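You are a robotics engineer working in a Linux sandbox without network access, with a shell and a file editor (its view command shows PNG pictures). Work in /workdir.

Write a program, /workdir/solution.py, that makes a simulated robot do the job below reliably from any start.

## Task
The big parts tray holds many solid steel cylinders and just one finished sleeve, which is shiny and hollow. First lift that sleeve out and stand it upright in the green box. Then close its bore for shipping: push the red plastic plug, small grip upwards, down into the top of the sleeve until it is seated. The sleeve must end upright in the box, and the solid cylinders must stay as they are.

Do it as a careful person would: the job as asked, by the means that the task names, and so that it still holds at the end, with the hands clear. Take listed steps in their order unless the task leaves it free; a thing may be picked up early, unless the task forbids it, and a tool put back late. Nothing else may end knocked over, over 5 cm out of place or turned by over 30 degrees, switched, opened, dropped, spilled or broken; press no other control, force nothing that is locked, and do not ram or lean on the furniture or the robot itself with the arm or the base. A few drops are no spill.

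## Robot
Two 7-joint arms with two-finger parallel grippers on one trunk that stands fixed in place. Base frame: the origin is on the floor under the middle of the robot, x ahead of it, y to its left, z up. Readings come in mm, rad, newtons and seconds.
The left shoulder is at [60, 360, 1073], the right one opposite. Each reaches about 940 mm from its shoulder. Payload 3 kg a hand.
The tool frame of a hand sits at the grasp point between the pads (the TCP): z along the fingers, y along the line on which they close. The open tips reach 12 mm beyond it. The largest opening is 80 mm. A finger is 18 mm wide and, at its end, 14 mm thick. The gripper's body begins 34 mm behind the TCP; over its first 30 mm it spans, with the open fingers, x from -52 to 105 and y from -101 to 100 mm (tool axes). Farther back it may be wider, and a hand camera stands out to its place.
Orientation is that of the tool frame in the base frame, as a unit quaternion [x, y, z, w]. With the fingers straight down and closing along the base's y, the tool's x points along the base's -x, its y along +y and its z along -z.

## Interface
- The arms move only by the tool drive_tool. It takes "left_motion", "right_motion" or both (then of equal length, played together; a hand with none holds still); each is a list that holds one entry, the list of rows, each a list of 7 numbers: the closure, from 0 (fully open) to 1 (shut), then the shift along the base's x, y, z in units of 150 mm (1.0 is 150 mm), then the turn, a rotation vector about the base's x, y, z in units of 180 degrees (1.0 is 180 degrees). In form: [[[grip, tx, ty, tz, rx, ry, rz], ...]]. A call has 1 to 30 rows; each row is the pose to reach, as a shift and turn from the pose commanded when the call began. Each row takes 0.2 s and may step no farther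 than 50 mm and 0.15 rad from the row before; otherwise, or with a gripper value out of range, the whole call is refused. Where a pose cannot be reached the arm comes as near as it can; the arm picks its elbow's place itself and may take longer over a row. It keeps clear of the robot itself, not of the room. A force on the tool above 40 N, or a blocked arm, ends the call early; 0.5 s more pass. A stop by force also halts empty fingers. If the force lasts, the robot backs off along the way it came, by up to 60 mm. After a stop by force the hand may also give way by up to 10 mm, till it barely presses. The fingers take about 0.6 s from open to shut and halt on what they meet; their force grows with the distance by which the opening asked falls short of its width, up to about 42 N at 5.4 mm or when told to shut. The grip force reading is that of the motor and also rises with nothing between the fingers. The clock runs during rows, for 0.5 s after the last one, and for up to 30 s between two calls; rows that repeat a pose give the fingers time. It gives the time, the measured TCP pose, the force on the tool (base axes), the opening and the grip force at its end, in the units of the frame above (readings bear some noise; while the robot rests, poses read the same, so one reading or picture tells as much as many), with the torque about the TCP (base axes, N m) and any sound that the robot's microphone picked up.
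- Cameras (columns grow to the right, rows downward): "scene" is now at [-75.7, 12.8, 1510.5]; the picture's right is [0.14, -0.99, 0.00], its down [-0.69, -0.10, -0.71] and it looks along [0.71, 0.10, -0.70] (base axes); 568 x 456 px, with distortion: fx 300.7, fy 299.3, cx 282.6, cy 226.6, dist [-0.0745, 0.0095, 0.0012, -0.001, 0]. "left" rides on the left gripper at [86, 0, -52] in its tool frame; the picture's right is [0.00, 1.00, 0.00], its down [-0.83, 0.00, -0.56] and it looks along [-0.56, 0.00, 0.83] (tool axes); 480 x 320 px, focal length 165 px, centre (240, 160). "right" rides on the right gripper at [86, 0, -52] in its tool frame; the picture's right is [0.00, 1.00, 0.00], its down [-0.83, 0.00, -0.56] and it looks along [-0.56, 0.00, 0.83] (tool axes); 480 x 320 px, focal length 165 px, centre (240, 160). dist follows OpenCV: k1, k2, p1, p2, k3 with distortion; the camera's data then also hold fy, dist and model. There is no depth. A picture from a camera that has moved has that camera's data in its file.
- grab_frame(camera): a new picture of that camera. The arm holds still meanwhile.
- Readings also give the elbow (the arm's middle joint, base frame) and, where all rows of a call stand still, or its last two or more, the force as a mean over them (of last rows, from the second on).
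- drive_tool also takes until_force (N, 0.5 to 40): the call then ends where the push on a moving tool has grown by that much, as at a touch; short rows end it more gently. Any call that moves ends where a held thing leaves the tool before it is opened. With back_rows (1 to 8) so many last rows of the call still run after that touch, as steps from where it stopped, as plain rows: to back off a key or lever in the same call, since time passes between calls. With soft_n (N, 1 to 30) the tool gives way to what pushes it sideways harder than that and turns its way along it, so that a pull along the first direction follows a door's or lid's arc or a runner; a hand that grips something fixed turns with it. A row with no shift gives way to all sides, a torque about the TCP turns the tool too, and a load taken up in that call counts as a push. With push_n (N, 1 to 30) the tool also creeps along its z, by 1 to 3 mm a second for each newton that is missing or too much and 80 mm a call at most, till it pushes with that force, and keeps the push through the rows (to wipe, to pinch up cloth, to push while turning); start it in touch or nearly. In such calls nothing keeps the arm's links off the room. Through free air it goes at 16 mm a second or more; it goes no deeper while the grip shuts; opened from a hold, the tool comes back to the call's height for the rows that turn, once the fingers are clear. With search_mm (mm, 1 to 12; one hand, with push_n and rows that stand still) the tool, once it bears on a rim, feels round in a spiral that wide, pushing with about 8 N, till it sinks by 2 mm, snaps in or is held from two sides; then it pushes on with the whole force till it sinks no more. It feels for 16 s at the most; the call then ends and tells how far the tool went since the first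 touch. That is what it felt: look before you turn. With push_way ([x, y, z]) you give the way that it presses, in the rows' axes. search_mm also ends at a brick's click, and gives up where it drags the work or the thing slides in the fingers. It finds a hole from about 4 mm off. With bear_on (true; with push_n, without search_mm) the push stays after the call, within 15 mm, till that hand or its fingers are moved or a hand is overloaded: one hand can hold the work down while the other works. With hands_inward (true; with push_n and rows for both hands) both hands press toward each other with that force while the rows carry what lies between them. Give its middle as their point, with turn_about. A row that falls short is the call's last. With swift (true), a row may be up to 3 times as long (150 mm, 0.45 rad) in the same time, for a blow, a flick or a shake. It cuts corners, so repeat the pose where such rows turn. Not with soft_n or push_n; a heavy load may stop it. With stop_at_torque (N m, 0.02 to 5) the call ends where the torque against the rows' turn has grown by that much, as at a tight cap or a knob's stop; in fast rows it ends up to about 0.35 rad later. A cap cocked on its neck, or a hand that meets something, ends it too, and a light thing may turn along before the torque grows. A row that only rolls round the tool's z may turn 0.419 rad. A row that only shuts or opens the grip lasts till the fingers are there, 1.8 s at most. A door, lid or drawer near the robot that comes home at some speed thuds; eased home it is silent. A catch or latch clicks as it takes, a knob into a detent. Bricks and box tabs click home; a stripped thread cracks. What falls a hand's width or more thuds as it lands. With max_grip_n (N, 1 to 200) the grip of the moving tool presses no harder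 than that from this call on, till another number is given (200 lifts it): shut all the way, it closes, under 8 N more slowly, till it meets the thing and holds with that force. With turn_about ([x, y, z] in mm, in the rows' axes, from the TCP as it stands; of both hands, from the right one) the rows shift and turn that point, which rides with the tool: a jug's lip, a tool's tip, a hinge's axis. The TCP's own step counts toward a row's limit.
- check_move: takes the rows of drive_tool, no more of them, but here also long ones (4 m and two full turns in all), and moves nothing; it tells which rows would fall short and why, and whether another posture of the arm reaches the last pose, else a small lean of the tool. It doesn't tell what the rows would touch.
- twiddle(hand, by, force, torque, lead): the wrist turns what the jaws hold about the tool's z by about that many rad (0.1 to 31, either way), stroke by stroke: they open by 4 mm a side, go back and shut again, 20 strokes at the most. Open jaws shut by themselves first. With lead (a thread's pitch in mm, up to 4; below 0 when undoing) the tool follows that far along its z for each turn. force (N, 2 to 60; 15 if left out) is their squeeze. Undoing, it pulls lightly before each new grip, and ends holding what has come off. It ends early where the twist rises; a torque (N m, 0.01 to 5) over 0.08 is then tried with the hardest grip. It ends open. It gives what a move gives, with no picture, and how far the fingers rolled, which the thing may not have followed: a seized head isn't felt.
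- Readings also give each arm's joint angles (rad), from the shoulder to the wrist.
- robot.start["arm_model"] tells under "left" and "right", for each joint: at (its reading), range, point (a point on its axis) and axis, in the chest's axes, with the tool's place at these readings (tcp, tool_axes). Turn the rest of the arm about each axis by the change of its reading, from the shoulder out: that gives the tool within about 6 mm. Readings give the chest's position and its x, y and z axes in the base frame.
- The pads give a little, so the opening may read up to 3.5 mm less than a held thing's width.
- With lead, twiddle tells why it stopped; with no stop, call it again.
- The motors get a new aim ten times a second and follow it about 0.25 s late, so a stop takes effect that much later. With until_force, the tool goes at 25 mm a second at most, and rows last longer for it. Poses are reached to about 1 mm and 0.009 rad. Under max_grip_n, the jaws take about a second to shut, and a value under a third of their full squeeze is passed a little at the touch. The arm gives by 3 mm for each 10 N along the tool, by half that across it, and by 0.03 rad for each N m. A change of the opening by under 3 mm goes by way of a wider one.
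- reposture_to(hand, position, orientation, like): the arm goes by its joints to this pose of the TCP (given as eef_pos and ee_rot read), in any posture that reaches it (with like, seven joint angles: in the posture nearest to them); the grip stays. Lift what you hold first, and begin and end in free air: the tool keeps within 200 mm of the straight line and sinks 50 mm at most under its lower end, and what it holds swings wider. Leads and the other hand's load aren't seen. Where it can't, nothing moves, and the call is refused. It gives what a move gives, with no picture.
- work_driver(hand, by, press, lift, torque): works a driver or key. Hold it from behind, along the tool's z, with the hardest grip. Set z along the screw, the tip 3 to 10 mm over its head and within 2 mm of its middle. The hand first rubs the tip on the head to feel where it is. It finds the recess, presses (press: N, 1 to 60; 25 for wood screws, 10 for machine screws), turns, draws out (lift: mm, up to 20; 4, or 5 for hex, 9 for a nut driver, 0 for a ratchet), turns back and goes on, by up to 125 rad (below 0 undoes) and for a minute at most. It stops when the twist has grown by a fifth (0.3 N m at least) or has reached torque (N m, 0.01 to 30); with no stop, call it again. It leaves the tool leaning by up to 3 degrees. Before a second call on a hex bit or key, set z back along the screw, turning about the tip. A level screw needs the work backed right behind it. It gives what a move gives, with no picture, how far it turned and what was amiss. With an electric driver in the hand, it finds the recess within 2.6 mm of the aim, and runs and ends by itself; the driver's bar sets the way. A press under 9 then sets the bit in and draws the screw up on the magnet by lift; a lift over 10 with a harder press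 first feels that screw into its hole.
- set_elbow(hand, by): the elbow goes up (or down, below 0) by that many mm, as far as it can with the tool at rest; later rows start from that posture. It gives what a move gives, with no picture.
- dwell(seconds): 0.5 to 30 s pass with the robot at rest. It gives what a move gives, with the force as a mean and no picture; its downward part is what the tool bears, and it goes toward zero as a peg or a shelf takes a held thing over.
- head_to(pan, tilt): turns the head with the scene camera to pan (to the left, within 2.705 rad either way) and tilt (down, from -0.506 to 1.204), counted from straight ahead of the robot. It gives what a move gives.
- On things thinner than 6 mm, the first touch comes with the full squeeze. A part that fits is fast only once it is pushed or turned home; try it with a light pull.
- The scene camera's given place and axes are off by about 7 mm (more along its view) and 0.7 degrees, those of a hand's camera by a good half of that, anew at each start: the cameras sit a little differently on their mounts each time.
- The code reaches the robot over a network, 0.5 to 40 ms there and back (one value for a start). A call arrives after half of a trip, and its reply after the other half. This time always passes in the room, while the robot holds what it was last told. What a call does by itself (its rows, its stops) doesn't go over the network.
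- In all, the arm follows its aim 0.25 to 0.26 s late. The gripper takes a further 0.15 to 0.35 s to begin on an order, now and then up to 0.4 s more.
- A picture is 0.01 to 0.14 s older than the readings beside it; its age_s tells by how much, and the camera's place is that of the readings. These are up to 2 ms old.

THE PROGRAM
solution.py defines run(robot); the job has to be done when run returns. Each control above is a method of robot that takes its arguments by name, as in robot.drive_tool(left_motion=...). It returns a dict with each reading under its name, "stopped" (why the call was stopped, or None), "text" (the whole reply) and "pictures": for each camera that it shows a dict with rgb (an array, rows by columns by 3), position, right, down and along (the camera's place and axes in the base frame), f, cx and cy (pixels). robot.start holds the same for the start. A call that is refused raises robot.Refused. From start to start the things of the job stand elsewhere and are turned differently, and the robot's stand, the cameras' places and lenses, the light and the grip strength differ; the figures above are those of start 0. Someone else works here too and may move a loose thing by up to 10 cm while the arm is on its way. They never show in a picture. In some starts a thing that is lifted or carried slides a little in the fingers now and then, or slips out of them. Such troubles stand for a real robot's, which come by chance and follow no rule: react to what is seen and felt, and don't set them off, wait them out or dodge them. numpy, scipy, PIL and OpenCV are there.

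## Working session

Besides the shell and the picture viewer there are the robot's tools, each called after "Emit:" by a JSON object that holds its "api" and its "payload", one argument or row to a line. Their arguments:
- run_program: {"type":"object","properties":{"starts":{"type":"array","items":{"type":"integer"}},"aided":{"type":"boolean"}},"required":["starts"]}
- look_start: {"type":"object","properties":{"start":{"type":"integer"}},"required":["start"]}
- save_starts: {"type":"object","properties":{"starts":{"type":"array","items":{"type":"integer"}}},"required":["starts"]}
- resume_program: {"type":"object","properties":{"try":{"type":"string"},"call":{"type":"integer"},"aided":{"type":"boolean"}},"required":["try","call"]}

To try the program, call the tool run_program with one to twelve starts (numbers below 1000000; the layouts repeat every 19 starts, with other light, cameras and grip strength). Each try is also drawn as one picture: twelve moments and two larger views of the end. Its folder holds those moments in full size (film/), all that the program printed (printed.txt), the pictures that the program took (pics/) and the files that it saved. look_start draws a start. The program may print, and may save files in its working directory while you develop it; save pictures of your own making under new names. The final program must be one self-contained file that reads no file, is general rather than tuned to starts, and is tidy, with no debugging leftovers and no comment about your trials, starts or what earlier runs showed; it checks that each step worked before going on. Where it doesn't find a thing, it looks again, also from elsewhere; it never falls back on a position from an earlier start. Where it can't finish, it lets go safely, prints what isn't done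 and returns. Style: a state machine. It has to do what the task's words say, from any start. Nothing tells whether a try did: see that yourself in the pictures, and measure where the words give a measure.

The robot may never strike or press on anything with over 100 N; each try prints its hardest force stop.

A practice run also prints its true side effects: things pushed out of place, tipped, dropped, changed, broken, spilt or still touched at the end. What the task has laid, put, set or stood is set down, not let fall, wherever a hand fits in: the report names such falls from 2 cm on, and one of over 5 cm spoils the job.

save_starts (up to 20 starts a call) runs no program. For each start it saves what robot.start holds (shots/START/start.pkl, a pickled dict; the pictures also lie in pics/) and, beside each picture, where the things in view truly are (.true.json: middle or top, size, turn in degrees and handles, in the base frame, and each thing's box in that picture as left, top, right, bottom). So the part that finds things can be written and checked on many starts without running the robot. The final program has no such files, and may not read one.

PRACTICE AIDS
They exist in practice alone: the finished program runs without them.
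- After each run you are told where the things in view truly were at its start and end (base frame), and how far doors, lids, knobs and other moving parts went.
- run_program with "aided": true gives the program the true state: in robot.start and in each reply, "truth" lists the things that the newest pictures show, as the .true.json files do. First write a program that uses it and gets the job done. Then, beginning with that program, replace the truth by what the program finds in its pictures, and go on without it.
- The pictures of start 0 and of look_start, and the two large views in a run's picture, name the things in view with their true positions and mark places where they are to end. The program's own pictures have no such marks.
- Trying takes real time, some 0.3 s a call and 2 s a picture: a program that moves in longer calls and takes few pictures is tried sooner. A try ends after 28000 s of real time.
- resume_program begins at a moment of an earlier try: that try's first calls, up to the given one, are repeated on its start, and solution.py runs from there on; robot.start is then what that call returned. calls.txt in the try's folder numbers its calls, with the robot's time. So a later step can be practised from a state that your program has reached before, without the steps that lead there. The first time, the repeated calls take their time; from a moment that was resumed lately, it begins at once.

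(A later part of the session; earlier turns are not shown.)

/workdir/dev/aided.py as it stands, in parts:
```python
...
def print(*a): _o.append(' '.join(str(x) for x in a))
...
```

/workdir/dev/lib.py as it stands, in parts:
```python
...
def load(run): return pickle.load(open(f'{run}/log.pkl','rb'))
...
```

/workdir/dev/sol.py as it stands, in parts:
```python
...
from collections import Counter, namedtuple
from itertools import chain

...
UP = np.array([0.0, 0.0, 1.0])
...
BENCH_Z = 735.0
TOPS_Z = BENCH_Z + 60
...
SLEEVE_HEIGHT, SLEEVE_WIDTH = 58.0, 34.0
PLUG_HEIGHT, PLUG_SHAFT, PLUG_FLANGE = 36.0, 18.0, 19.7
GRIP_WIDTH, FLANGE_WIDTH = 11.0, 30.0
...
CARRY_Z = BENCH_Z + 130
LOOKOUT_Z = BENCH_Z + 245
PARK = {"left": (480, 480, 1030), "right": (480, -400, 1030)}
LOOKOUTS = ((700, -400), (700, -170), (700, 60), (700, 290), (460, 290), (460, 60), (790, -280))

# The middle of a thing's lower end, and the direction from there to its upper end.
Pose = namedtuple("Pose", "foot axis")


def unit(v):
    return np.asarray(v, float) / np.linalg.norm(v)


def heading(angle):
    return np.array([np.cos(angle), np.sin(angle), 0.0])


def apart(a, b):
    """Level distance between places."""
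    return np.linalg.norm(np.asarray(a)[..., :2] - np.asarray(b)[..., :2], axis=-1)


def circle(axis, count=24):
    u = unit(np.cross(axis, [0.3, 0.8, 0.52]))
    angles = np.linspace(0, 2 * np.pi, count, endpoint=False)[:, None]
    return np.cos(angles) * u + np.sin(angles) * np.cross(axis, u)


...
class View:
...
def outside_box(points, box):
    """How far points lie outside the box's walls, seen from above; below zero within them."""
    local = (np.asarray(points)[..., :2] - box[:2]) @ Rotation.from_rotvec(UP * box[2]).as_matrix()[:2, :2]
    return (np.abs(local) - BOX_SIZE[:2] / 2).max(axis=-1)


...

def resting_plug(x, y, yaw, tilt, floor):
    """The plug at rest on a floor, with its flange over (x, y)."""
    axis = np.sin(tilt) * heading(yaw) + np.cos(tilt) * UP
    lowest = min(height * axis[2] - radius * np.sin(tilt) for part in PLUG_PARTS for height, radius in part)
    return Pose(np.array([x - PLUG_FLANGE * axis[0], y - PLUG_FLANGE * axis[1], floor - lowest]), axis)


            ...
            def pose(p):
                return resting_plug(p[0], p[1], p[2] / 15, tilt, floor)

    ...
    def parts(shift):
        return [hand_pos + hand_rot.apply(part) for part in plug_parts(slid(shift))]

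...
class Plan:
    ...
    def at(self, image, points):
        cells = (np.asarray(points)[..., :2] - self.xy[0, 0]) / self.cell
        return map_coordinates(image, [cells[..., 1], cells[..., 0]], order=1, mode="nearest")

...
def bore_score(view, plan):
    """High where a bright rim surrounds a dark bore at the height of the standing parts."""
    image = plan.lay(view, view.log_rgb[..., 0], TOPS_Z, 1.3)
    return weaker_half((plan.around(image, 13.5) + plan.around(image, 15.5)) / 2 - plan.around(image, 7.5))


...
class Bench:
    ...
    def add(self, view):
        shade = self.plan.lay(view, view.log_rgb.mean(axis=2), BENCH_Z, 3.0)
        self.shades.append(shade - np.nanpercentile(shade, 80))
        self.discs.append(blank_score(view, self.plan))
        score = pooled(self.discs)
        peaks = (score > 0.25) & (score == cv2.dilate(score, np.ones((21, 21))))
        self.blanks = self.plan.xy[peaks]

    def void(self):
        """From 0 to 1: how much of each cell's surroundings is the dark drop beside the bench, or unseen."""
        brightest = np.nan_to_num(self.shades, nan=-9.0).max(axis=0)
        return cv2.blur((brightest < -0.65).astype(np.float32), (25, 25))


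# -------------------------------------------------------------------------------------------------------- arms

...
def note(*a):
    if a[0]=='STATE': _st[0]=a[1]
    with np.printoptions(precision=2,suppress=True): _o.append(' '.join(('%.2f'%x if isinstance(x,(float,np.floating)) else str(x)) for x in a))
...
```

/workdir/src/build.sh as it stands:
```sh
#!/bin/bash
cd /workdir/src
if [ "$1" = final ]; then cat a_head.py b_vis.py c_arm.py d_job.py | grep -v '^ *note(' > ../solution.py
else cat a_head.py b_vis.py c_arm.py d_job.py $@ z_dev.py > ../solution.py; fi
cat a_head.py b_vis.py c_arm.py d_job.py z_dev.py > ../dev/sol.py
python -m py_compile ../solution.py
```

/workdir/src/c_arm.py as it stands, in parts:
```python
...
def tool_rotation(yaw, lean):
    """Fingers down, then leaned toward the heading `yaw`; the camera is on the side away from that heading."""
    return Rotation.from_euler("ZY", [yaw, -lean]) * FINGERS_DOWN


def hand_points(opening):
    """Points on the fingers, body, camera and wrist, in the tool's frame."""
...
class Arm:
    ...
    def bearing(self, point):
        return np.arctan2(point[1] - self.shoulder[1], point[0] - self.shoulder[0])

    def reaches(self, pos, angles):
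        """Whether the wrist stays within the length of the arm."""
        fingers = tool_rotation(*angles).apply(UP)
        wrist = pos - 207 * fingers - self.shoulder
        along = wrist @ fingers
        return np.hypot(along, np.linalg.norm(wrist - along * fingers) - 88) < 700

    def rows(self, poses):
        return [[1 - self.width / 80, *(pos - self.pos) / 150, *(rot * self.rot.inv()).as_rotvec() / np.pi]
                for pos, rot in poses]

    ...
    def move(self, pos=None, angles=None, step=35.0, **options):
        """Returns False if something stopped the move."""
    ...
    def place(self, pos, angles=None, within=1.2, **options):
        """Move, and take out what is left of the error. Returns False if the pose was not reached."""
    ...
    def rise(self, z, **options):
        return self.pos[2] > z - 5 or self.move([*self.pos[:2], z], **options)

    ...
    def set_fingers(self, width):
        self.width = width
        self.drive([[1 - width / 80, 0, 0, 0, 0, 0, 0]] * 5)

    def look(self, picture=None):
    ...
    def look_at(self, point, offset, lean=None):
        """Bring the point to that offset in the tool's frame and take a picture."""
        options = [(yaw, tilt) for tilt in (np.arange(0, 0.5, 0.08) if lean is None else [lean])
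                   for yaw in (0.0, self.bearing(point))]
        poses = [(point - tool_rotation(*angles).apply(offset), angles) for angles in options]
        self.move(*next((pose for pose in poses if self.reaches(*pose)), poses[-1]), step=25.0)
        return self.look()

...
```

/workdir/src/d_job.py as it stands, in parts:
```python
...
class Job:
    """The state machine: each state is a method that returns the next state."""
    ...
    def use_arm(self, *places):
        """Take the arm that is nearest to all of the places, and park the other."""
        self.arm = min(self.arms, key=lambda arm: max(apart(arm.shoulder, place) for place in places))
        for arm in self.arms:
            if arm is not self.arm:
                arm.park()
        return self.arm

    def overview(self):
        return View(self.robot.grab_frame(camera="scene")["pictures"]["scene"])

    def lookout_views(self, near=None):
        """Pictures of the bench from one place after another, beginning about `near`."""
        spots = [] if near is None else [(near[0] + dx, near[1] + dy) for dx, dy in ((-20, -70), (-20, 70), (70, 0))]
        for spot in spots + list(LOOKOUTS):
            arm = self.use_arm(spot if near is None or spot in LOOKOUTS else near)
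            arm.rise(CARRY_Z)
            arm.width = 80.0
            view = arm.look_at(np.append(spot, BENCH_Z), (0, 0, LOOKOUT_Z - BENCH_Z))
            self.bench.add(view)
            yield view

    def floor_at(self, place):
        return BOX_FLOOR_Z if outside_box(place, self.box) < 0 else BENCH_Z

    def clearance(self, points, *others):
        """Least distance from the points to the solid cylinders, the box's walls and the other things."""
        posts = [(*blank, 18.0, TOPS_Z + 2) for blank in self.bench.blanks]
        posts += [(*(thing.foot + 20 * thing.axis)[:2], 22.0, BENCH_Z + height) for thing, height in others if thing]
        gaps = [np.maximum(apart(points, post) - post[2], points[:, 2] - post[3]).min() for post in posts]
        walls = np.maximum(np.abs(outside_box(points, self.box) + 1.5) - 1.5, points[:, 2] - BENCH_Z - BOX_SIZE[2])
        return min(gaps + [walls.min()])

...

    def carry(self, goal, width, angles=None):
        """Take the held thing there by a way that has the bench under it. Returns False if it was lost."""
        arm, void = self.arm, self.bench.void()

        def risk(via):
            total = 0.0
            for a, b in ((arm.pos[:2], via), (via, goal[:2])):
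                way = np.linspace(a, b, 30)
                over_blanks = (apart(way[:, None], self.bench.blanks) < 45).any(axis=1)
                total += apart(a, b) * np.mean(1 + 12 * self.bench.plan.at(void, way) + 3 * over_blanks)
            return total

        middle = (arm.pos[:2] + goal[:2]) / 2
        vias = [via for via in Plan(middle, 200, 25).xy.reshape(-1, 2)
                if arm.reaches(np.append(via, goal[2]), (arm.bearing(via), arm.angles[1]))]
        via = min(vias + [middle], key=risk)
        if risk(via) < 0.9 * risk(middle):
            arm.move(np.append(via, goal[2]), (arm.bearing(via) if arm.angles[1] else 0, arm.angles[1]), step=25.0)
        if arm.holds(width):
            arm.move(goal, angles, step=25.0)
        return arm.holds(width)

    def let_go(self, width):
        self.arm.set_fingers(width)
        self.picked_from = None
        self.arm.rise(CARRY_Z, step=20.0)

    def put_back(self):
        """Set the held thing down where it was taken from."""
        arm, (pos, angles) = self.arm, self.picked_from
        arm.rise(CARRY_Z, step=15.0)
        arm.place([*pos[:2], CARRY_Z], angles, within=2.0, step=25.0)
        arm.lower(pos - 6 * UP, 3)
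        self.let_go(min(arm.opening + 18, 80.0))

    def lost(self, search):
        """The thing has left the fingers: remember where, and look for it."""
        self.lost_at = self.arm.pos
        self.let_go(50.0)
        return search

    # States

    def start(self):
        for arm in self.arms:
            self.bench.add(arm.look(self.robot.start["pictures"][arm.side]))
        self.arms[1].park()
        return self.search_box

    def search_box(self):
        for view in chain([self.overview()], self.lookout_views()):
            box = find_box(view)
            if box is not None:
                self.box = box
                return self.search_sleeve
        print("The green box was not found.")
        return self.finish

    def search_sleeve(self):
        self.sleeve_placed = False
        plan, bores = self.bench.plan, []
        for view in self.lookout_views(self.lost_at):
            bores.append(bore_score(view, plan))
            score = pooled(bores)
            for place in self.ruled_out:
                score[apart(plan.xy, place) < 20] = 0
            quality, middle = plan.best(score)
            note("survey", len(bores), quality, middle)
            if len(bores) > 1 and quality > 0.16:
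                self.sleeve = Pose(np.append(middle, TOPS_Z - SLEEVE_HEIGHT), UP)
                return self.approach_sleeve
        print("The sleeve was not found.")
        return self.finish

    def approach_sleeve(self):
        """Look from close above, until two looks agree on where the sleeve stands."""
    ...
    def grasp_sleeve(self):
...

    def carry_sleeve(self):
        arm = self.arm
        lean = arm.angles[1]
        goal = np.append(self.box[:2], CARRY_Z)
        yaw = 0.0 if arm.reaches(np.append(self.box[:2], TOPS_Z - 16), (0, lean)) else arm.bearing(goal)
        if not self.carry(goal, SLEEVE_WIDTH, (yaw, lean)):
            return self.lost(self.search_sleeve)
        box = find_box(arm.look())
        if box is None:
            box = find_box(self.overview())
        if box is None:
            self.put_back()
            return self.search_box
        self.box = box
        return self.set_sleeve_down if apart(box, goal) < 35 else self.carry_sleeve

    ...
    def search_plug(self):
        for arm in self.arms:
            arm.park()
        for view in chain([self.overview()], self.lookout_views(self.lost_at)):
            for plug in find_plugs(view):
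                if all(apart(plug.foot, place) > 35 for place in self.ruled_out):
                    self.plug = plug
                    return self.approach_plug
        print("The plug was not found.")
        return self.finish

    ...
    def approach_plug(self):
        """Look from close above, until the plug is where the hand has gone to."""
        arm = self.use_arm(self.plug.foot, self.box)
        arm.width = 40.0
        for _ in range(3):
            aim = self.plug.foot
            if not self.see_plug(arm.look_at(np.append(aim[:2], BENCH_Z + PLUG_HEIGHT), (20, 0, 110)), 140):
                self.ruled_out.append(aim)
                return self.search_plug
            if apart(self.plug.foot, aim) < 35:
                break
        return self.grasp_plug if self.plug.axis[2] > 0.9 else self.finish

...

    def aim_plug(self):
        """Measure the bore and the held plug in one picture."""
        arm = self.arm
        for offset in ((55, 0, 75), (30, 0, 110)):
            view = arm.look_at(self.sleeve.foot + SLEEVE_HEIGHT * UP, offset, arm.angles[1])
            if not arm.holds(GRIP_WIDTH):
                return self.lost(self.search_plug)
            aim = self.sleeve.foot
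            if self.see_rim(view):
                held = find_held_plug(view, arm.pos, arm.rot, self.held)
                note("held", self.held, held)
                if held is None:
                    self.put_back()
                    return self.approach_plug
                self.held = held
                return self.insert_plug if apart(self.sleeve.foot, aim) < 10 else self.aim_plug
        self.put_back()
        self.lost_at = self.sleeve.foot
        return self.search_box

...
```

```bash
cd /workdir; cat runs/013*/out.txt | cut -c1-600
```

```text
   2.9 l [479.1, 480.1, 1030.8] [0.0, -0.0, 0.0] F [-0.4, -0.3, -0.3] op 80.10  
right (690, -400) -50  -180 -150 -120  -90  -60  -30    .   30   60   90  120  150  180
right (690, -400) -70     . -150 -120  -90  -60    .    .    .   60   90  120  150    .
right (690, -200) -50     . -150 -120  -90  -60  -30    .    .   60   90  120  150  180
right (690, -200) -70     . -150 -120  -90  -60    .    .    .    .   90  120  150  180
right (790, -300) -50     . -150 -120  -90    .    .    .    .    .   90  120  150  180
right (790, -300) -70     . -150 -120  -90    .    .    .    .    .   90  120  150    .
right (400, 30) -50     .    . -120  -90  -60  -30    0   30   60   90  120  150  180
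right (400, 30) -70     .    . -120  -90  -60  -30    0   30   60   90  120  150  180
right (550, 30) -50     .    . -120  -90  -60  -30    0    .    .   90  120  150  180
right (550, 30) -70     .    . -120  -90  -60  -30    .    .    .    .  120  150  180
right (450, 200) -50     .    .    .  -90  -60  -30    0    .    .    .  120  150  180
right (450, 200) -70     .    .    .  -90  -60  -30    .    .    .    .    .  150  180
   8.3 r [478.8, -399.7, 1028.7] [0.0, -0.0, 0.0] F [1.1, -0.9, -0.1] op 80.10  
left (400, 100) -50     .    .    .    .    .  -30    0   30   60    .    .    .    .
left (400, 100) -70     .    .    .    .    .  -30    0   30   60   90    .    .    .
left (550, 150) -50     . -150 -120  -90  -60  -30    0   30   60   90  120  150  180
left (550, 150) -70     .    . -120  -90  -60  -30    0   30   60   90  120  150    .
left (450, 350) -50     . -150    .  -90  -60  -30    0   30   60   90  120  150  180
left (450, 350) -70     .    .    .  -90  -60  -30    0   30   60   90  120  150  180
left (620, 350) -50  -180 -150 -120  -90  -60  -30    0   30   60   90  120  150  180
left (620, 350) -70  -180    . -120  -90  -60  -30    0   30   60   90  120  150  180
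every row is in reach
```

```bash
cd /workdir/src; python - <<'E'
s=open('a_head.py').read()
s=s.replace('''LOOKOUTS = ((700, -400), (700, -170), (700, 60), (700, 290), (460, 290), (460, 60), (790, -280))
''','''LOOKOUTS = (("right", 450, -40), ("right", 450, 170), ("right", 670, 40), ("right", 700, -180), ("right", 700, -400))
MORE_LOOKOUTS = (("right", 790, -290), ("left", 720, 130), ("left", 700, 380), ("left", 450, 400))
''')
s=s.replace('''Pose = namedtuple("Pose", "foot axis")
''','''Pose = namedtuple("Pose", "foot axis")
# A way to take a lying thing: where the hand goes, how wide it opens, and how wide the thing is there.
Grasp = namedtuple("Grasp", "pos angles opening width can_stand")
''')
open('a_head.py','w').write(s)

s=open('b_vis.py').read()
s=s.replace('''def resting_plug(''','''def sleeve_parts(pose):
    rim = SLEEVE_WIDTH / 2 * circle(pose.axis)
    return [np.vstack([pose.foot + rim, pose.foot + SLEEVE_HEIGHT * pose.axis + rim])]


def resting_plug(''')
s+='''    def level_spots(self):
        """Places where the bench is bright and plain all round, so that a thing can be set down."""
        shades = np.sort(np.nan_to_num(self.shades, nan=-9.0), axis=0)
        shade, disc = shades[-2], cv2.getStructuringElement(cv2.MORPH_ELLIPSE, (25, 25))
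        darkest = cv2.erode(shade, disc)
        plain = (darkest > -0.5) & (cv2.dilate(shade, disc) - darkest < 0.2)
        return self.plan.xy[::6, ::6][plain[::6, ::6]]


'''
s=s.replace("(25, 25))\n\n\n    def level_spots","(25, 25))\n\n    def level_spots")
open('b_vis.py','w').write(s)

s=open('c_arm.py').read()
s=s.replace('''    def rows(self, poses):''','''    def can_follow(self, stops):
        """Whether the robot finds the whole way through these (place, angles) within reach."""
        knots = [np.append(pos, angles) for pos, angles in [(self.pos, self.angles), *stops]]
        way = np.vstack([np.linspace(a, b, 8)[1:] for a, b in zip(knots, knots[1:])])
        rows = self.rows([(knot[:3], tool_rotation(*knot[3:])) for knot in way])
        return "every row is in reach" in self.robot.check_move(**{self.side + "_motion": [rows]})["text"]

    def nearest_yaw(self, yaw, pos):
        """The same heading, or the nearest one, within the range that the wrist can roll through."""
        middle = self.bearing(pos) + (0.78 if self.side == "right" else -0.78)
        return middle + np.clip((yaw - middle + np.pi) % (2 * np.pi) - np.pi, -2.7, 2.7)

    def rows(self, poses):''')
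open('c_arm.py','w').write(s)

s=open('d_job.py').read()
i=s.index("    def lookout_views");j=s.index("    def floor_at")
s=s[:i]+'''    def view_from(self, lookout):
        arm = self.use_arm(PARK[lookout[0]])
        arm.rise(CARRY_Z)
        arm.width = 80.0
        return arm.look_at(np.append(lookout[1:], BENCH_Z), (0, 0, LOOKOUT_Z - BENCH_Z))

    def views(self):
        """Pictures of the bench from one place after another."""
        yield self.overview()
        yield from map(self.view_from, LOOKOUTS + MORE_LOOKOUTS)

'''+s[j:]
s=s.replace("chain([self.overview()], self.lookout_views())","self.views()").replace("chain([self.overview()], self.lookout_views(self.lost_at))","self.views()")
s=s.replace('''        for view in self.lookout_views(self.lost_at):
            bores.append(bore_score(view, plan))''','''        for lookout in LOOKOUTS + MORE_LOOKOUTS:
            view = self.view_from(lookout)
            self.bench.add(view)
            bores.append(bore_score(view, plan))''').replace("if len(bores) > 1 and quality","if len(bores) >= len(LOOKOUTS) and quality")
s=s.replace('''    # States
''','''    def plan_lying_grasp(self, pose, holds, *others):
        """The best of the holds (distance from the foot, turn of the hand, width); the first can stand it up."""
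        arm, options = self.arm, []
        top_to_camera = np.arctan2(-pose.axis[1], -pose.axis[0])
        for k, (along, turn, width) in enumerate(holds):
            hold = pose.foot + along * pose.axis
            yaw = arm.nearest_yaw(top_to_camera + turn, hold)
            askew = abs(np.sin(yaw - top_to_camera - turn))
            for lean, shallow, slack in product((-0.25, 0.0, 0.17, 0.34), (3, 9), (10, 20)):
                rot = tool_rotation(yaw, lean)
                pos, opening = hold - shallow * rot.apply(UP), min(width + slack + 20 * askew, 80.0)
                if arm.reaches(pos, (yaw, lean)):
                    room = self.clearance(pos + rot.apply(hand_points(opening)), *others)
                    can_stand = k == 0 and lean >= 0
                    merit = 4 * min(room, -1) + min(room, 6) + 12 * can_stand + 6 * lean - shallow / 3 + slack / 5
                    options.append((merit - 8 * askew, Grasp(pos, (yaw, lean), opening, width, can_stand)))
        return max(options, key=lambda option: option[0])[1] if options else None

    def set_down_poses(self, held, parts, stand, *others):
        """Hand poses, nearest first, that rest the held thing on a clear spot; if `stand`, as upright as may be."""
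        arm, hand = self.arm, hand_points(self.arm.opening + 16)
        body = np.vstack(parts(held))
        lean = arm.angles[1]
        while stand and tool_rotation(0, lean).apply(held.axis)[2] < 0.99 and lean > -1.22:
            lower = tool_rotation(0, lean - 0.03)
            if lower.apply(hand[hand[:, 2] < -20])[:, 2].min() < lower.apply(body)[:, 2].min() + 6:
                break
            lean -= 0.03
        outward = -1 if arm.side == "right" else 1
        spots = [spot for spot in self.bench.level_spots() if -520 < spot[1] < 450]
        tried = []
        for spot in sorted(spots, key=lambda spot: apart(spot, arm.pos)):
            if self.clearance(np.array([[*spot, BENCH_Z - 50]]), *others) < 65 or outside_box(spot, self.box) < 0:
                continue
            for turn in (1.5, 1.0, 0.5, 2.0, 0.0, -0.5, -1.0, -1.5) if stand else (0.0, 0.8, -0.8):
                angles = (arm.bearing(spot) + outward * turn, lean)
                rot = tool_rotation(*angles)
                pos = np.append(spot - rot.apply(held.foot + 10 * held.axis)[:2], BENCH_Z - rot.apply(body)[:, 2].min())
                if any(apart(spot, place) < 50 and turn == used for place, used in tried):
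                    continue
                if not arm.reaches(pos, angles) or self.clearance(pos + rot.apply(hand), *others) < 8:
                    continue
                tried.append((spot, turn))
                above = np.append(pos[:2], CARRY_Z)
                if arm.can_follow([(above, (angles[0], arm.angles[1])), (above, angles), (pos, angles)]):
                    yield pos, angles

    def take_up_and_set_down(self, pose, grasp, parts, *others):
        """Lift a lying thing and set it down on a clear spot. Returns where it was released, or None."""
        arm = self.arm
        arm.width = grasp.opening
        arm.move(np.append(grasp.pos[:2], CARRY_Z), grasp.angles)
        arm.place(grasp.pos + 60 * UP, within=2.0, step=20.0)
        arm.lower(grasp.pos, 4)
        if arm.pos[2] < grasp.pos[2] + 8:
            arm.set_fingers(0.0)
        if not arm.holds(grasp.width):
            self.let_go(grasp.opening)
            return None
        held = Pose(arm.rot.inv().apply(pose.foot - arm.pos) * [1, 0, 1], unit(arm.rot.inv().apply(pose.axis)))
        self.picked_from, level = (arm.pos, arm.angles), arm.angles[1]
        arm.rise(CARRY_Z, step=15.0)
        for pos, angles in islice(self.set_down_poses(held, parts, grasp.can_stand, *others), 4):
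            above = np.append(pos[:2], CARRY_Z)
            note("spot", pos, np.degrees(angles))
            if not self.carry(above, grasp.width, (angles[0], level)):
                break
            if arm.place(above, angles, within=3.0) and arm.holds(grasp.width):
                touched = arm.lower(pos - 10 * UP, 4)
                note("touchdown", touched, arm.pos - pos)
                if touched and arm.holds(grasp.width) and arm.pos[2] < pos[2] + 10:
                    released = arm.pos + arm.rot.apply(held.foot)
                    arm.set_fingers(min(grasp.width + 16, 80.0))
                    arm.move(arm.pos - 15 * arm.rot.apply(UP), step=8.0)
                    self.let_go(arm.width)
                    arm.move(arm.pos + 30 * UP, (angles[0], 0.0))
                    return released
            arm.rise(CARRY_Z, step=15.0)
            arm.move(angles=(angles[0], level))
        if arm.holds(grasp.width):
            self.put_back()
        else:
            self.let_go(50.0)
        return None

    # States
''')
s=s.replace('''    def carry_sleeve(self):''','''    def right_sleeve(self):
        """Stand the lying sleeve up; where it lies too cramped for that, first lay it in the open."""
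        arm = self.use_arm(self.sleeve.foot)
        holds = [(SLEEVE_HEIGHT - 13, 0.0, SLEEVE_WIDTH)]
        holds += [(along, turn, SLEEVE_WIDTH) for along in (29, 15, 43) for turn in (0.0, np.pi)]
        holds += [(SLEEVE_HEIGHT / 2, turn, SLEEVE_HEIGHT) for turn in (-np.pi / 2, np.pi / 2)]
        grasp = self.plan_lying_grasp(self.sleeve, holds, (self.plug, PLUG_HEIGHT))
        note("grasp", grasp)
        if grasp is None:
            print("The sleeve lies out of reach.")
            return self.finish
        released = self.take_up_and_set_down(self.sleeve, grasp, sleeve_parts, (self.plug, PLUG_HEIGHT))
        if released is None:
            return self.search_sleeve
        self.sleeve = Pose(np.append(released[:2], BENCH_Z), UP)
        return self.approach_sleeve

    def carry_sleeve(self):''')
s=s.replace('''    def aim_plug(self):''','''    def right_plug(self):
        """Stand the lying plug up; where it lies too cramped for that, first lay it in the open."""
        holds = [(PLUG_FLANGE + 2, 0.0, FLANGE_WIDTH), (PLUG_FLANGE, np.pi, FLANGE_WIDTH)]
        holds += [(PLUG_HEIGHT / 2, turn, PLUG_HEIGHT + 2) for turn in (-np.pi / 2, np.pi / 2)]
        grasp = self.plan_lying_grasp(self.plug, holds, (self.sleeve, 62))
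        note("grasp", grasp)
        if grasp is None:
            print("The plug lies out of reach.")
            return self.finish
        released = self.take_up_and_set_down(self.plug, grasp, plug_parts, (self.sleeve, 62))
        if released is None:
            return self.search_plug
        self.plug = Pose(np.append(released[:2], BENCH_Z), UP)
        return self.approach_plug

    def aim_plug(self):''')
s=s.replace("return self.grasp_plug if self.plug.axis[2] > 0.9 else self.finish","return self.grasp_plug if self.plug.axis[2] > 0.9 else self.right_plug")
s=s.replace('''            arm.move(np.append(via, goal[2]), (arm.bearing(via) if arm.angles[1] else 0, arm.angles[1]), step=25.0)''','''            share = apart(arm.pos, via) / (apart(arm.pos, via) + apart(via, goal))
            arm.move(np.append(via, goal[2]), arm.angles + share * (angles - arm.angles), step=25.0)''')
s=s.replace("def carry(self, goal, width, angles=None):","def carry(self, goal, width, angles):")
s=s.replace('''        arm, void = self.arm, self.bench.void()
''','''        arm, void = self.arm, self.bench.void()
        if not arm.holds(width):
            return False
''')
open('d_job.py','w').write(s)
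s=open('a_head.py').read().replace("from itertools import chain","from itertools import islice, product");open('a_head.py','w').write(s)
E
cat > p2.py <<'E'

def _T(n):
    for e in _log[::-1]:
        for t in e['truth']:
            if t['name']==n: return t
def _true_sleeve():
    t=_T('turned sleeve');b=_T('sleeve bore');c=np.array(t['centre'])
    ax=UP if t['tilt']<20 else unit(np.array(b['centre'])-c)
    return Pose(c-29*ax,ax)
def run(robot):
    j=Job(robot);rng=np.random.default_rng(int(abs(robot.start['pictures']['scene']['rgb'].sum()))%100000)
    j.start();j.search_box();note('STATE','before');j.search_sleeve();note('blanks',len(j.bench.blanks))
    j.plug=Pose(np.array(_T('bore plug')['centre'])-18*UP,UP)
    home=j.sleeve.foot.copy()
    for n in range(3):
        for k in range(5):
            note('STATE','fetch');j.overview();j.sleeve=_true_sleeve()
            if j.sleeve.foot[2]<700: return
            if j.sleeve.axis[2]<.5:
                j.right_sleeve();continue
            if j.approach_sleeve()==j.grasp_sleeve and j.grasp_sleeve()==j.carry_sleeve: break
        else: return
        a=j.arm;sp=j.bench.level_spots();vd=j.bench.void()
        while True:
            u=rng.random()
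            p=j.box[:2]+rng.normal(0,15,2) if u<.12 else (j.box[:2]+rng.uniform(-150,150,2) if u<.4 else np.array([rng.uniform(620,850),rng.uniform(-450,0)]))
            if j.bench.plan.at(vd,p[None])[0]<.01 and a.reaches(np.append(p,760),(0,0)) and apart(j.bench.blanks,p).min()>55 and j.bench.plan.at(vd,p[None]+[-35,-30])[0]<.2: break
        d=heading(rng.uniform(0,6.28))
        a.move(np.append(p,855)-25*d,(0,0));a.move(angles=(np.arctan2(d[1],d[0])%np.pi-np.pi/2,rng.choice([-.45,.45])));a.set_fingers(60.);j.picked_from=None
        note('STATE','after')
        for l in LOOKOUTS: j.view_from(l)
        s=_true_sleeve();c=s.foot+29*s.axis
        if c[2]<700: return
        note('STATE','close');a.width=56.
        a.look_at(np.append(c[:2]+rng.normal(0,6,2),TOPS_Z),(45,0,85))
        a.look_at(np.append(c[:2]+rng.normal(0,2,2),BENCH_Z+17),(48,0,95))
        yaw=a.nearest_yaw(np.arctan2(-s.axis[1],-s.axis[0]),c)
        a.rise(CARRY_Z);a.move(np.append(c[:2],CARRY_Z),(yaw,0));a.move(np.append(c[:2],822)+16*s.axis*[1,1,0]);a.look()
        a.rise(CARRY_Z+30)
E
./build.sh p2.py
```

```text
(no output)
```

Emit:
{"api": "run_program", "payload": {
  "starts": [40,41,43],
  "aided": true
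}}

```text
start 40: the program ran to its end; ended at 55 s after 34 calls; force stops 0; side effects: sleeve tipped; sleeve was dropped, not set down; turned sleeve was let fall 8 cm into its place; picture: runs/014_start40/film.png
truly, at the start (base frame, mm): turned sleeve middle [647.0, -375.0, 769.0], turned 153.0 degrees; pass box top [502.0, 143.0, 739.0], turned -68.0 degrees; bore plug middle [380.0, 322.0, 753.0], turned 10.0 degrees; sleeve bore top [647.0, -375.0, 780.0], turned 69.0 degrees; steel blank middle [667.0, 169.0, 765.0], turned 123.0 degrees; steel blank middle [666.0, 99.0, 765.0], turned 153.0 degrees; parts box middle [502.0, 143.0, 762.0], turned -68.0 degrees; steel blank middle [667.0, 277.0, 765.0], turned -68.0 degrees; steel blank middle [666.0, -10.0, 765.0], turned -166.0 degrees; steel blank middle [774.0, 169.0, 765.0], turned -58.0 degrees; steel blank middle [775.0, 99.0, 765.0], turned -33.0 degrees; steel blank middle [774.0, 278.0, 765.0], turned -100.0 degrees; steel blank middle [667.0, -79.0, 765.0], turned 84.0 degrees; steel blank middle [775.0, -10.0, 765.0], turned 91.0 degrees; steel blank middle [840.0, 170.0, 765.0], turned 119.0 degrees; steel blank middle [841.0, 99.0, 765.0], turned -144.0 degrees
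truly, at the end (base frame, mm): turned sleeve middle [349.0, 190.0, 752.0], turned 159.0 degrees; pass box top [502.0, 143.0, 739.0], turned -68.0 degrees; bore plug middle [380.0, 322.0, 753.0], turned 10.0 degrees; sleeve bore top [345.0, 180.0, 752.0], turned 159.0 degrees; steel blank middle [841.0, -367.0, 765.0], turned -89.0 degrees; steel blank middle [842.0, -437.0, 765.0], turned -33.0 degrees; steel blank middle [841.0, -259.0, 765.0], turned 130.0 degrees; steel blank middle [841.0, -546.0, 765.0], turned -109.0 degrees; steel blank middle [948.0, -366.0, 765.0], turned -45.0 degrees; steel blank middle [950.0, -436.0, 765.0], turned 36.0 degrees; steel blank middle [842.0, -188.0, 765.0], turned 5.0 degrees; parts scale tare button middle [649.0, 575.0, 754.0], slid to -0.0 (shut 0.0, open 2.0); steel blank middle [948.0, -258.0, 765.0], turned -61.0 degrees; steel blank middle [948.0, -544.0, 765.0], turned -89.0 degrees; steel blank middle [667.0, 277.0, 765.0], turned -68.0 degrees; steel blank middle [1013.0, -438.0, 765.0], turned 132.0 degrees
truly, parts that move: parts scale tare button slides from 0 (shut) to 2 (open) mm: -0 at the start, -0 to -0 on the way, -0 at the end
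Traceback (most recent call last):
  File "solution.py", line 1138, in run
    try: _run(_Rec(robot))
         ~~~~^^^^^^^^^^^^^
  File "solution.py", line 1106, in run
    s=_true_sleeve();c=s.foot+29*s.axis
  File "solution.py", line 1082, in _true_sleeve
    ax=UP if t['tilt']<20 else unit(np.array(b['centre'])-c)
                                             ~^^^^^^^^^^
KeyError: 'centre'

start 41: the program ran to its end; ended at 54 s after 35 calls; force stops 0; side effects: sleeve tipped; sleeve was dropped, not set down; turned sleeve was let fall 8 cm into its place; picture: runs/014_start41/film.png
truly, at the start (base frame, mm): turned sleeve middle [749.0, -317.0, 764.0], turned 156.0 degrees; pass box top [472.0, 113.0, 739.0], turned -138.0 degrees; bore plug middle [581.0, 289.0, 753.0], turned -2.0 degrees; sleeve bore top [749.0, -317.0, 775.0], turned 72.0 degrees; parts box middle [472.0, 113.0, 762.0], turned -138.0 degrees; steel blank middle [666.0, 149.0, 765.0], turned 153.0 degrees; steel blank middle [666.0, 39.0, 765.0], turned -166.0 degrees; steel blank middle [667.0, 219.0, 765.0], turned 123.0 degrees; steel blank middle [667.0, -29.0, 765.0], turned 84.0 degrees; steel blank middle [775.0, 149.0, 765.0], turned -33.0 degrees; steel blank middle [775.0, 40.0, 765.0], turned 91.0 degrees; steel blank middle [667.0, 327.0, 765.0], turned -68.0 degrees; steel blank middle [775.0, 218.0, 765.0], turned -58.0 degrees; steel blank middle [775.0, -31.0, 765.0], turned 173.0 degrees; steel blank middle [841.0, 149.0, 765.0], turned -144.0 degrees; steel blank middle [840.0, 41.0, 765.0], turned 159.0 degrees
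truly, at the end (base frame, mm): turned sleeve middle [726.0, -404.0, 752.0], turned 80.0 degrees; pass box top [472.0, 113.0, 739.0], turned -138.0 degrees; bore plug middle [581.0, 289.0, 753.0], turned -2.0 degrees; sleeve bore top [737.0, -406.0, 752.0], turned 80.0 degrees; steel blank middle [842.0, -388.0, 765.0], turned -33.0 degrees; steel blank middle [841.0, -317.0, 765.0], turned -89.0 degrees; steel blank middle [841.0, -496.0, 765.0], turned -109.0 degrees; steel blank middle [841.0, -210.0, 765.0], turned 130.0 degrees; steel blank middle [949.0, -387.0, 765.0], turned 36.0 degrees; steel blank middle [948.0, -316.0, 765.0], turned -45.0 degrees; steel blank middle [948.0, -494.0, 765.0], turned -89.0 degrees; parts scale tare button middle [649.0, 625.0, 754.0], slid to -0.0 (shut 0.0, open 2.0); steel blank middle [667.0, 327.0, 765.0], turned -68.0 degrees; steel blank middle [842.0, -139.0, 765.0], turned 5.0 degrees; steel blank middle [1013.0, -388.0, 765.0], turned 132.0 degrees; steel blank middle [948.0, -209.0, 765.0], turned -61.0 degrees
truly, parts that move: parts scale tare button slides from 0 (shut) to 2 (open) mm: -0 at the start, -0 to -0 on the way, -0 at the end
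Traceback (most recent call last):
  File "solution.py", line 1138, in run
    try: _run(_Rec(robot))
         ~~~~^^^^^^^^^^^^^
  File "solution.py", line 1106, in run
    s=_true_sleeve();c=s.foot+29*s.axis
  File "solution.py", line 1082, in _true_sleeve
    ax=UP if t['tilt']<20 else unit(np.array(b['centre'])-c)
                                             ~^^^^^^^^^^
KeyError: 'centre'

start 43: the program ran to its end; ended at 51 s after 34 calls; force stops 0; side effects: sleeve tipped; sleeve was dropped, not set down; turned sleeve was let fall 8 cm into its place; picture: runs/014_start43/film.png
truly, at the start (base frame, mm): turned sleeve middle [797.0, -208.0, 769.0], turned 170.0 degrees; pass box top [449.0, 260.0, 739.0], turned 108.0 degrees; bore plug middle [596.0, 337.0, 753.0], turned -57.0 degrees; sleeve bore top [797.0, -208.0, 780.0], turned 86.0 degrees; parts box middle [449.0, 260.0, 762.0], turned 108.0 degrees; steel blank middle [717.0, 277.0, 765.0], turned -68.0 degrees; steel blank middle [717.0, 169.0, 765.0], turned 123.0 degrees; steel blank middle [716.0, 99.0, 765.0], turned 153.0 degrees; steel blank middle [717.0, -79.0, 765.0], turned 84.0 degrees; steel blank middle [824.0, 277.0, 765.0], turned -100.0 degrees; steel blank middle [716.0, -11.0, 765.0], turned -166.0 degrees; steel blank middle [824.0, 168.0, 765.0], turned -58.0 degrees; steel blank middle [825.0, 99.0, 765.0], turned -33.0 degrees; parts scale tare button middle [699.0, 575.0, 754.0], slid to -0.0 (shut 0.0, open 2.0); steel blank middle [825.0, -81.0, 765.0], turned 173.0 degrees; steel blank middle [890.0, 276.0, 765.0], turned 49.0 degrees
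truly, at the end (base frame, mm): turned sleeve middle [788.0, -121.0, 752.0], turned -40.0 degrees; pass box top [449.0, 260.0, 739.0], turned 108.0 degrees; bore plug middle [596.0, 337.0, 753.0], turned -57.0 degrees; sleeve bore top [795.0, -113.0, 752.0], turned 140.0 degrees; steel blank middle [891.0, -367.0, 765.0], turned -89.0 degrees; steel blank middle [891.0, -438.0, 765.0], turned -33.0 degrees; steel blank middle [891.0, -260.0, 765.0], turned 130.0 degrees; steel blank middle [891.0, -546.0, 765.0], turned -109.0 degrees; parts box middle [449.0, 260.0, 762.0], turned 108.0 degrees; steel blank middle [892.0, -189.0, 765.0], turned 5.0 degrees; parts scale tare button middle [699.0, 575.0, 754.0], slid to -0.0 (shut 0.0, open 2.0); steel blank middle [998.0, -366.0, 765.0], turned -45.0 degrees; steel blank middle [999.0, -437.0, 765.0], turned 36.0 degrees; steel blank middle [717.0, -79.0, 765.0], turned 84.0 degrees; steel blank middle [998.0, -259.0, 765.0], turned -61.0 degrees; steel blank middle [998.0, -544.0, 765.0], turned -89.0 degrees
truly, parts that move: parts scale tare button slides from 0 (shut) to 2 (open) mm: -0 at the start, -0 to -0 on the way, -0 at the end
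Traceback (most recent call last):
  File "solution.py", line 1138, in run
    try: _run(_Rec(robot))
         ~~~~^^^^^^^^^^^^^
  File "solution.py", line 1106, in run
    s=_true_sleeve();c=s.foot+29*s.axis
  File "solution.py", line 1082, in _true_sleeve
    ax=UP if t['tilt']<20 else unit(np.array(b['centre'])-c)
                                             ~^^^^^^^^^^
KeyError: 'centre'
```

```bash
cd /workdir; for f in runs/014*; do echo == $f; grep -E "^grasp|^spot|^touchdown|^blanks|left the tool|40 N|blocked|pic.*scene" $f/out.txt | sed -e "s/array//g; s/np.float64//g; s/, ('plug.*//" | cut -c1-170; done
```

```text
== runs/014_start40
   pic 1 scene [('eeve', [647.0, -375.0, 769.0], 0)
blanks 28
   pic 7 scene [('eeve', [647.0, -375.0, 769.0], 0)
== runs/014_start41
   pic 1 scene [('eeve', [749.0, -317.0, 764.0], 0)
blanks 34
   pic 7 scene [('eeve', [749.0, -317.0, 764.0], 0)
== runs/014_start43
   pic 1 scene [('eeve', [797.0, -208.0, 769.0], 0)
blanks 33
   pic 7 scene [('eeve', [797.0, -208.0, 769.0], 0)
```

```bash
cd /workdir/src; python - <<'E'
import pickle
L=pickle.load(open('../runs/014_start43/log.pkl','rb'))
print([t for t in L[-1]['truth'] if 'sleeve' in t['name']])
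E
sed -i "s/np.array(b\['centre'\])/np.array(b.get('top',b.get('centre')))/" p2.py; ./build.sh p2.py
```

```text
[{'name': 'turned sleeve', 'centre': [788.0, -121.0, 752.0], 'size': [34.0, 34.0, 58.0], 'yaw': -40.0, 'tilt': 90, 'foot_top_z': [731.0, 773.0]}, {'name': 'sleeve bore', 'top': [795.0, -113.0, 752.0], 'size': [22.0, 22.0], 'yaw': 140.0}]
```

Emit:
{"api": "run_program", "payload": {
  "starts": [40,41,43,44],
  "aided": true
}}

```text
start 40: the program ran to its end; ended at 275 s after 158 calls; force stops 0; side effects: sleeve tipped; picture: runs/015_start40/film.png
truly, at the start (base frame, mm): turned sleeve middle [647.0, -375.0, 769.0], turned 153.0 degrees; pass box top [502.0, 143.0, 739.0], turned -68.0 degrees; bore plug middle [380.0, 322.0, 753.0], turned 10.0 degrees; sleeve bore top [647.0, -375.0, 780.0], turned 69.0 degrees; steel blank middle [667.0, 169.0, 765.0], turned 123.0 degrees; steel blank middle [666.0, 99.0, 765.0], turned 153.0 degrees; parts box middle [502.0, 143.0, 762.0], turned -68.0 degrees; steel blank middle [667.0, 277.0, 765.0], turned -68.0 degrees; steel blank middle [666.0, -10.0, 765.0], turned -166.0 degrees; steel blank middle [774.0, 169.0, 765.0], turned -58.0 degrees; steel blank middle [775.0, 99.0, 765.0], turned -33.0 degrees; steel blank middle [774.0, 278.0, 765.0], turned -100.0 degrees; steel blank middle [667.0, -79.0, 765.0], turned 84.0 degrees; steel blank middle [775.0, -10.0, 765.0], turned 91.0 degrees; steel blank middle [840.0, 170.0, 765.0], turned 119.0 degrees; steel blank middle [841.0, 99.0, 765.0], turned -144.0 degrees
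truly, at the end (base frame, mm): turned sleeve middle [554.0, 304.0, 752.0], turned 84.0 degrees; pass box top [519.0, 118.0, 739.0], turned -67.0 degrees; bore plug middle [380.0, 322.0, 753.0], turned 10.0 degrees; sleeve bore top [543.0, 305.0, 752.0], turned 84.0 degrees; parts box middle [519.0, 118.0, 762.0], turned -67.0 degrees; steel blank middle [667.0, 169.0, 765.0], turned 123.0 degrees; steel blank middle [774.0, 278.0, 765.0], turned -100.0 degrees; steel blank middle [666.0, 99.0, 765.0], turned 153.0 degrees; steel blank middle [774.0, 169.0, 765.0], turned -58.0 degrees; steel blank middle [840.0, 276.0, 765.0], turned 49.0 degrees; steel blank middle [775.0, 99.0, 765.0], turned -33.0 degrees; steel blank middle [840.0, 170.0, 765.0], turned 119.0 degrees; steel blank middle [666.0, -10.0, 765.0], turned -166.0 degrees; steel blank middle [841.0, 99.0, 765.0], turned -144.0 degrees; parts scale middle [735.0, 630.0, 744.0], turned -90.0 degrees; steel blank middle [775.0, -10.0, 765.0], turned 91.0 degrees
truly, parts that move: parts scale tare button slides from 0 (shut) to 2 (open) mm: -0 at the start, -0 to -0 on the way, -0 at the end

start 41: the program ran to its end; ended at 115 s after 77 calls; force stops 0; side effects: sleeve tipped; sleeve was dropped, not set down; turned sleeve was let fall 9 cm into its place; picture: runs/015_start41/film.png
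truly, at the start (base frame, mm): turned sleeve middle [749.0, -317.0, 764.0], turned 156.0 degrees; pass box top [472.0, 113.0, 739.0], turned -138.0 degrees; bore plug middle [581.0, 289.0, 753.0], turned -2.0 degrees; sleeve bore top [749.0, -317.0, 775.0], turned 72.0 degrees; parts box middle [472.0, 113.0, 762.0], turned -138.0 degrees; steel blank middle [666.0, 149.0, 765.0], turned 153.0 degrees; steel blank middle [666.0, 39.0, 765.0], turned -166.0 degrees; steel blank middle [667.0, 219.0, 765.0], turned 123.0 degrees; steel blank middle [667.0, -29.0, 765.0], turned 84.0 degrees; steel blank middle [775.0, 149.0, 765.0], turned -33.0 degrees; steel blank middle [775.0, 40.0, 765.0], turned 91.0 degrees; steel blank middle [667.0, 327.0, 765.0], turned -68.0 degrees; steel blank middle [775.0, 218.0, 765.0], turned -58.0 degrees; steel blank middle [775.0, -31.0, 765.0], turned 173.0 degrees; steel blank middle [841.0, 149.0, 765.0], turned -144.0 degrees; steel blank middle [840.0, 41.0, 765.0], turned 159.0 degrees
truly, at the end (base frame, mm): turned sleeve middle [724.0, -393.0, 752.0], turned 91.0 degrees; pass box top [472.0, 113.0, 739.0], turned -138.0 degrees; bore plug middle [581.0, 289.0, 753.0], turned -2.0 degrees; sleeve bore top [735.0, -393.0, 752.0], turned 91.0 degrees; steel blank middle [841.0, -388.0, 765.0], turned -33.0 degrees; steel blank middle [841.0, -317.0, 765.0], turned -89.0 degrees; steel blank middle [841.0, -496.0, 765.0], turned -109.0 degrees; steel blank middle [949.0, -387.0, 765.0], turned 36.0 degrees; steel blank middle [841.0, -210.0, 765.0], turned 130.0 degrees; steel blank middle [948.0, -316.0, 765.0], turned -45.0 degrees; steel blank middle [948.0, -494.0, 765.0], turned -89.0 degrees; steel blank middle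 [1013.0, -388.0, 765.0], turned 132.0 degrees; steel blank middle [842.0, -139.0, 765.0], turned 5.0 degrees; steel blank middle [948.0, -209.0, 765.0], turned -61.0 degrees; steel blank middle [1014.0, -317.0, 765.0], turned 45.0 degrees; steel blank middle [1013.0, -496.0, 765.0], turned -102.0 degrees
truly, parts that move: parts scale tare button slides from 0 (shut) to 2 (open) mm: -0 at the start, -0 to -0 on the way, -0 at the end

start 43: the program ran to its end; ended at 335 s after 194 calls; force stops 0; side effects: sleeve tipped; picture: runs/015_start43/film.png
truly, at the start (base frame, mm): turned sleeve middle [797.0, -208.0, 769.0], turned 170.0 degrees; pass box top [449.0, 260.0, 739.0], turned 108.0 degrees; bore plug middle [596.0, 337.0, 753.0], turned -57.0 degrees; sleeve bore top [797.0, -208.0, 780.0], turned 86.0 degrees; parts box middle [449.0, 260.0, 762.0], turned 108.0 degrees; steel blank middle [717.0, 277.0, 765.0], turned -68.0 degrees; steel blank middle [717.0, 169.0, 765.0], turned 123.0 degrees; steel blank middle [716.0, 99.0, 765.0], turned 153.0 degrees; steel blank middle [717.0, -79.0, 765.0], turned 84.0 degrees; steel blank middle [824.0, 277.0, 765.0], turned -100.0 degrees; steel blank middle [716.0, -11.0, 765.0], turned -166.0 degrees; steel blank middle [824.0, 168.0, 765.0], turned -58.0 degrees; steel blank middle [825.0, 99.0, 765.0], turned -33.0 degrees; parts scale tare button middle [699.0, 575.0, 754.0], slid to -0.0 (shut 0.0, open 2.0); steel blank middle [825.0, -81.0, 765.0], turned 173.0 degrees; steel blank middle [890.0, 276.0, 765.0], turned 49.0 degrees
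truly, at the end (base frame, mm): turned sleeve middle [769.0, -490.0, 752.0], turned 163.0 degrees; pass box top [449.0, 260.0, 739.0], turned 108.0 degrees; bore plug middle [596.0, 337.0, 753.0], turned -57.0 degrees; sleeve bore top [766.0, -500.0, 752.0], turned 163.0 degrees; steel blank middle [891.0, -546.0, 765.0], turned -109.0 degrees; steel blank middle [891.0, -438.0, 765.0], turned -33.0 degrees; steel blank middle [891.0, -367.0, 765.0], turned -89.0 degrees; steel blank middle [998.0, -544.0, 765.0], turned -89.0 degrees; steel blank middle [999.0, -437.0, 765.0], turned 36.0 degrees; steel blank middle [998.0, -366.0, 765.0], turned -45.0 degrees; steel blank middle [891.0, -260.0, 765.0], turned 130.0 degrees; steel blank middle [1063.0, -546.0, 765.0], turned -102.0 degrees; steel blank middle [1063.0, -438.0, 765.0], turned 132.0 degrees; steel blank middle [1064.0, -367.0, 765.0], turned 45.0 degrees; parts box middle [449.0, 260.0, 762.0], turned 108.0 degrees; steel blank middle [998.0, -259.0, 765.0], turned -61.0 degrees
truly, parts that move: parts scale tare button slides from 0 (shut) to 2 (open) mm: -0 at the start, -0 to -0 on the way, -0 at the end

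start 44: the program ran to its end; ended at 136 s after 80 calls; force stops 0; side effects: sleeve tipped; sleeve on the floor; sleeve was dropped, not set down; picture: runs/015_start44/film.png
truly, at the start (base frame, mm): turned sleeve middle [742.0, -365.0, 769.0], turned -175.0 degrees; pass box top [497.0, 43.0, 739.0], turned 49.0 degrees; bore plug middle [669.0, 349.0, 753.0], turned -70.0 degrees; sleeve bore top [742.0, -365.0, 780.0], turned 101.0 degrees; steel blank middle [766.0, 99.0, 765.0], turned 153.0 degrees; steel blank middle [767.0, 169.0, 765.0], turned 123.0 degrees; steel blank middle [766.0, -10.0, 765.0], turned -166.0 degrees; steel blank middle [767.0, 277.0, 765.0], turned -68.0 degrees; parts box middle [497.0, 43.0, 762.0], turned 49.0 degrees; steel blank middle [875.0, 99.0, 765.0], turned -33.0 degrees; steel blank middle [874.0, 169.0, 765.0], turned -58.0 degrees; steel blank middle [767.0, -79.0, 765.0], turned 84.0 degrees; steel blank middle [875.0, -10.0, 765.0], turned 91.0 degrees; steel blank middle [874.0, 278.0, 765.0], turned -100.0 degrees; steel blank middle [941.0, 99.0, 765.0], turned -144.0 degrees; steel blank middle [940.0, 170.0, 765.0], turned 119.0 degrees
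truly, at the end (base frame, mm): turned sleeve middle [375.0, 80.0, 17.0], turned 109.0 degrees; pass box top [497.0, 43.0, 739.0], turned 49.0 degrees; bore plug middle [669.0, 349.0, 753.0], turned -70.0 degrees; sleeve bore top [364.0, 77.0, 17.0], turned -71.0 degrees; steel blank middle [941.0, -367.0, 765.0], turned -89.0 degrees; steel blank middle [942.0, -437.0, 765.0], turned -33.0 degrees; steel blank middle [941.0, -259.0, 765.0], turned 130.0 degrees; steel blank middle [941.0, -546.0, 765.0], turned -109.0 degrees; steel blank middle [942.0, -188.0, 765.0], turned 5.0 degrees; steel blank middle [767.0, -79.0, 765.0], turned 84.0 degrees; parts scale tare button middle [749.0, 575.0, 754.0], slid to -0.0 (shut 0.0, open 2.0); steel blank middle [1048.0, -366.0, 765.0], turned -45.0 degrees; steel blank middle [1050.0, -436.0, 765.0], turned 36.0 degrees; steel blank middle [875.0, -81.0, 765.0], turned 173.0 degrees; steel blank middle [1048.0, -258.0, 765.0], turned -61.0 degrees; steel blank middle [1048.0, -544.0, 765.0], turned -89.0 degrees
truly, parts that move: parts scale tare button slides from 0 (shut) to 2 (open) mm: -0 at the start, -0 to -0 on the way, -0 at the end
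```

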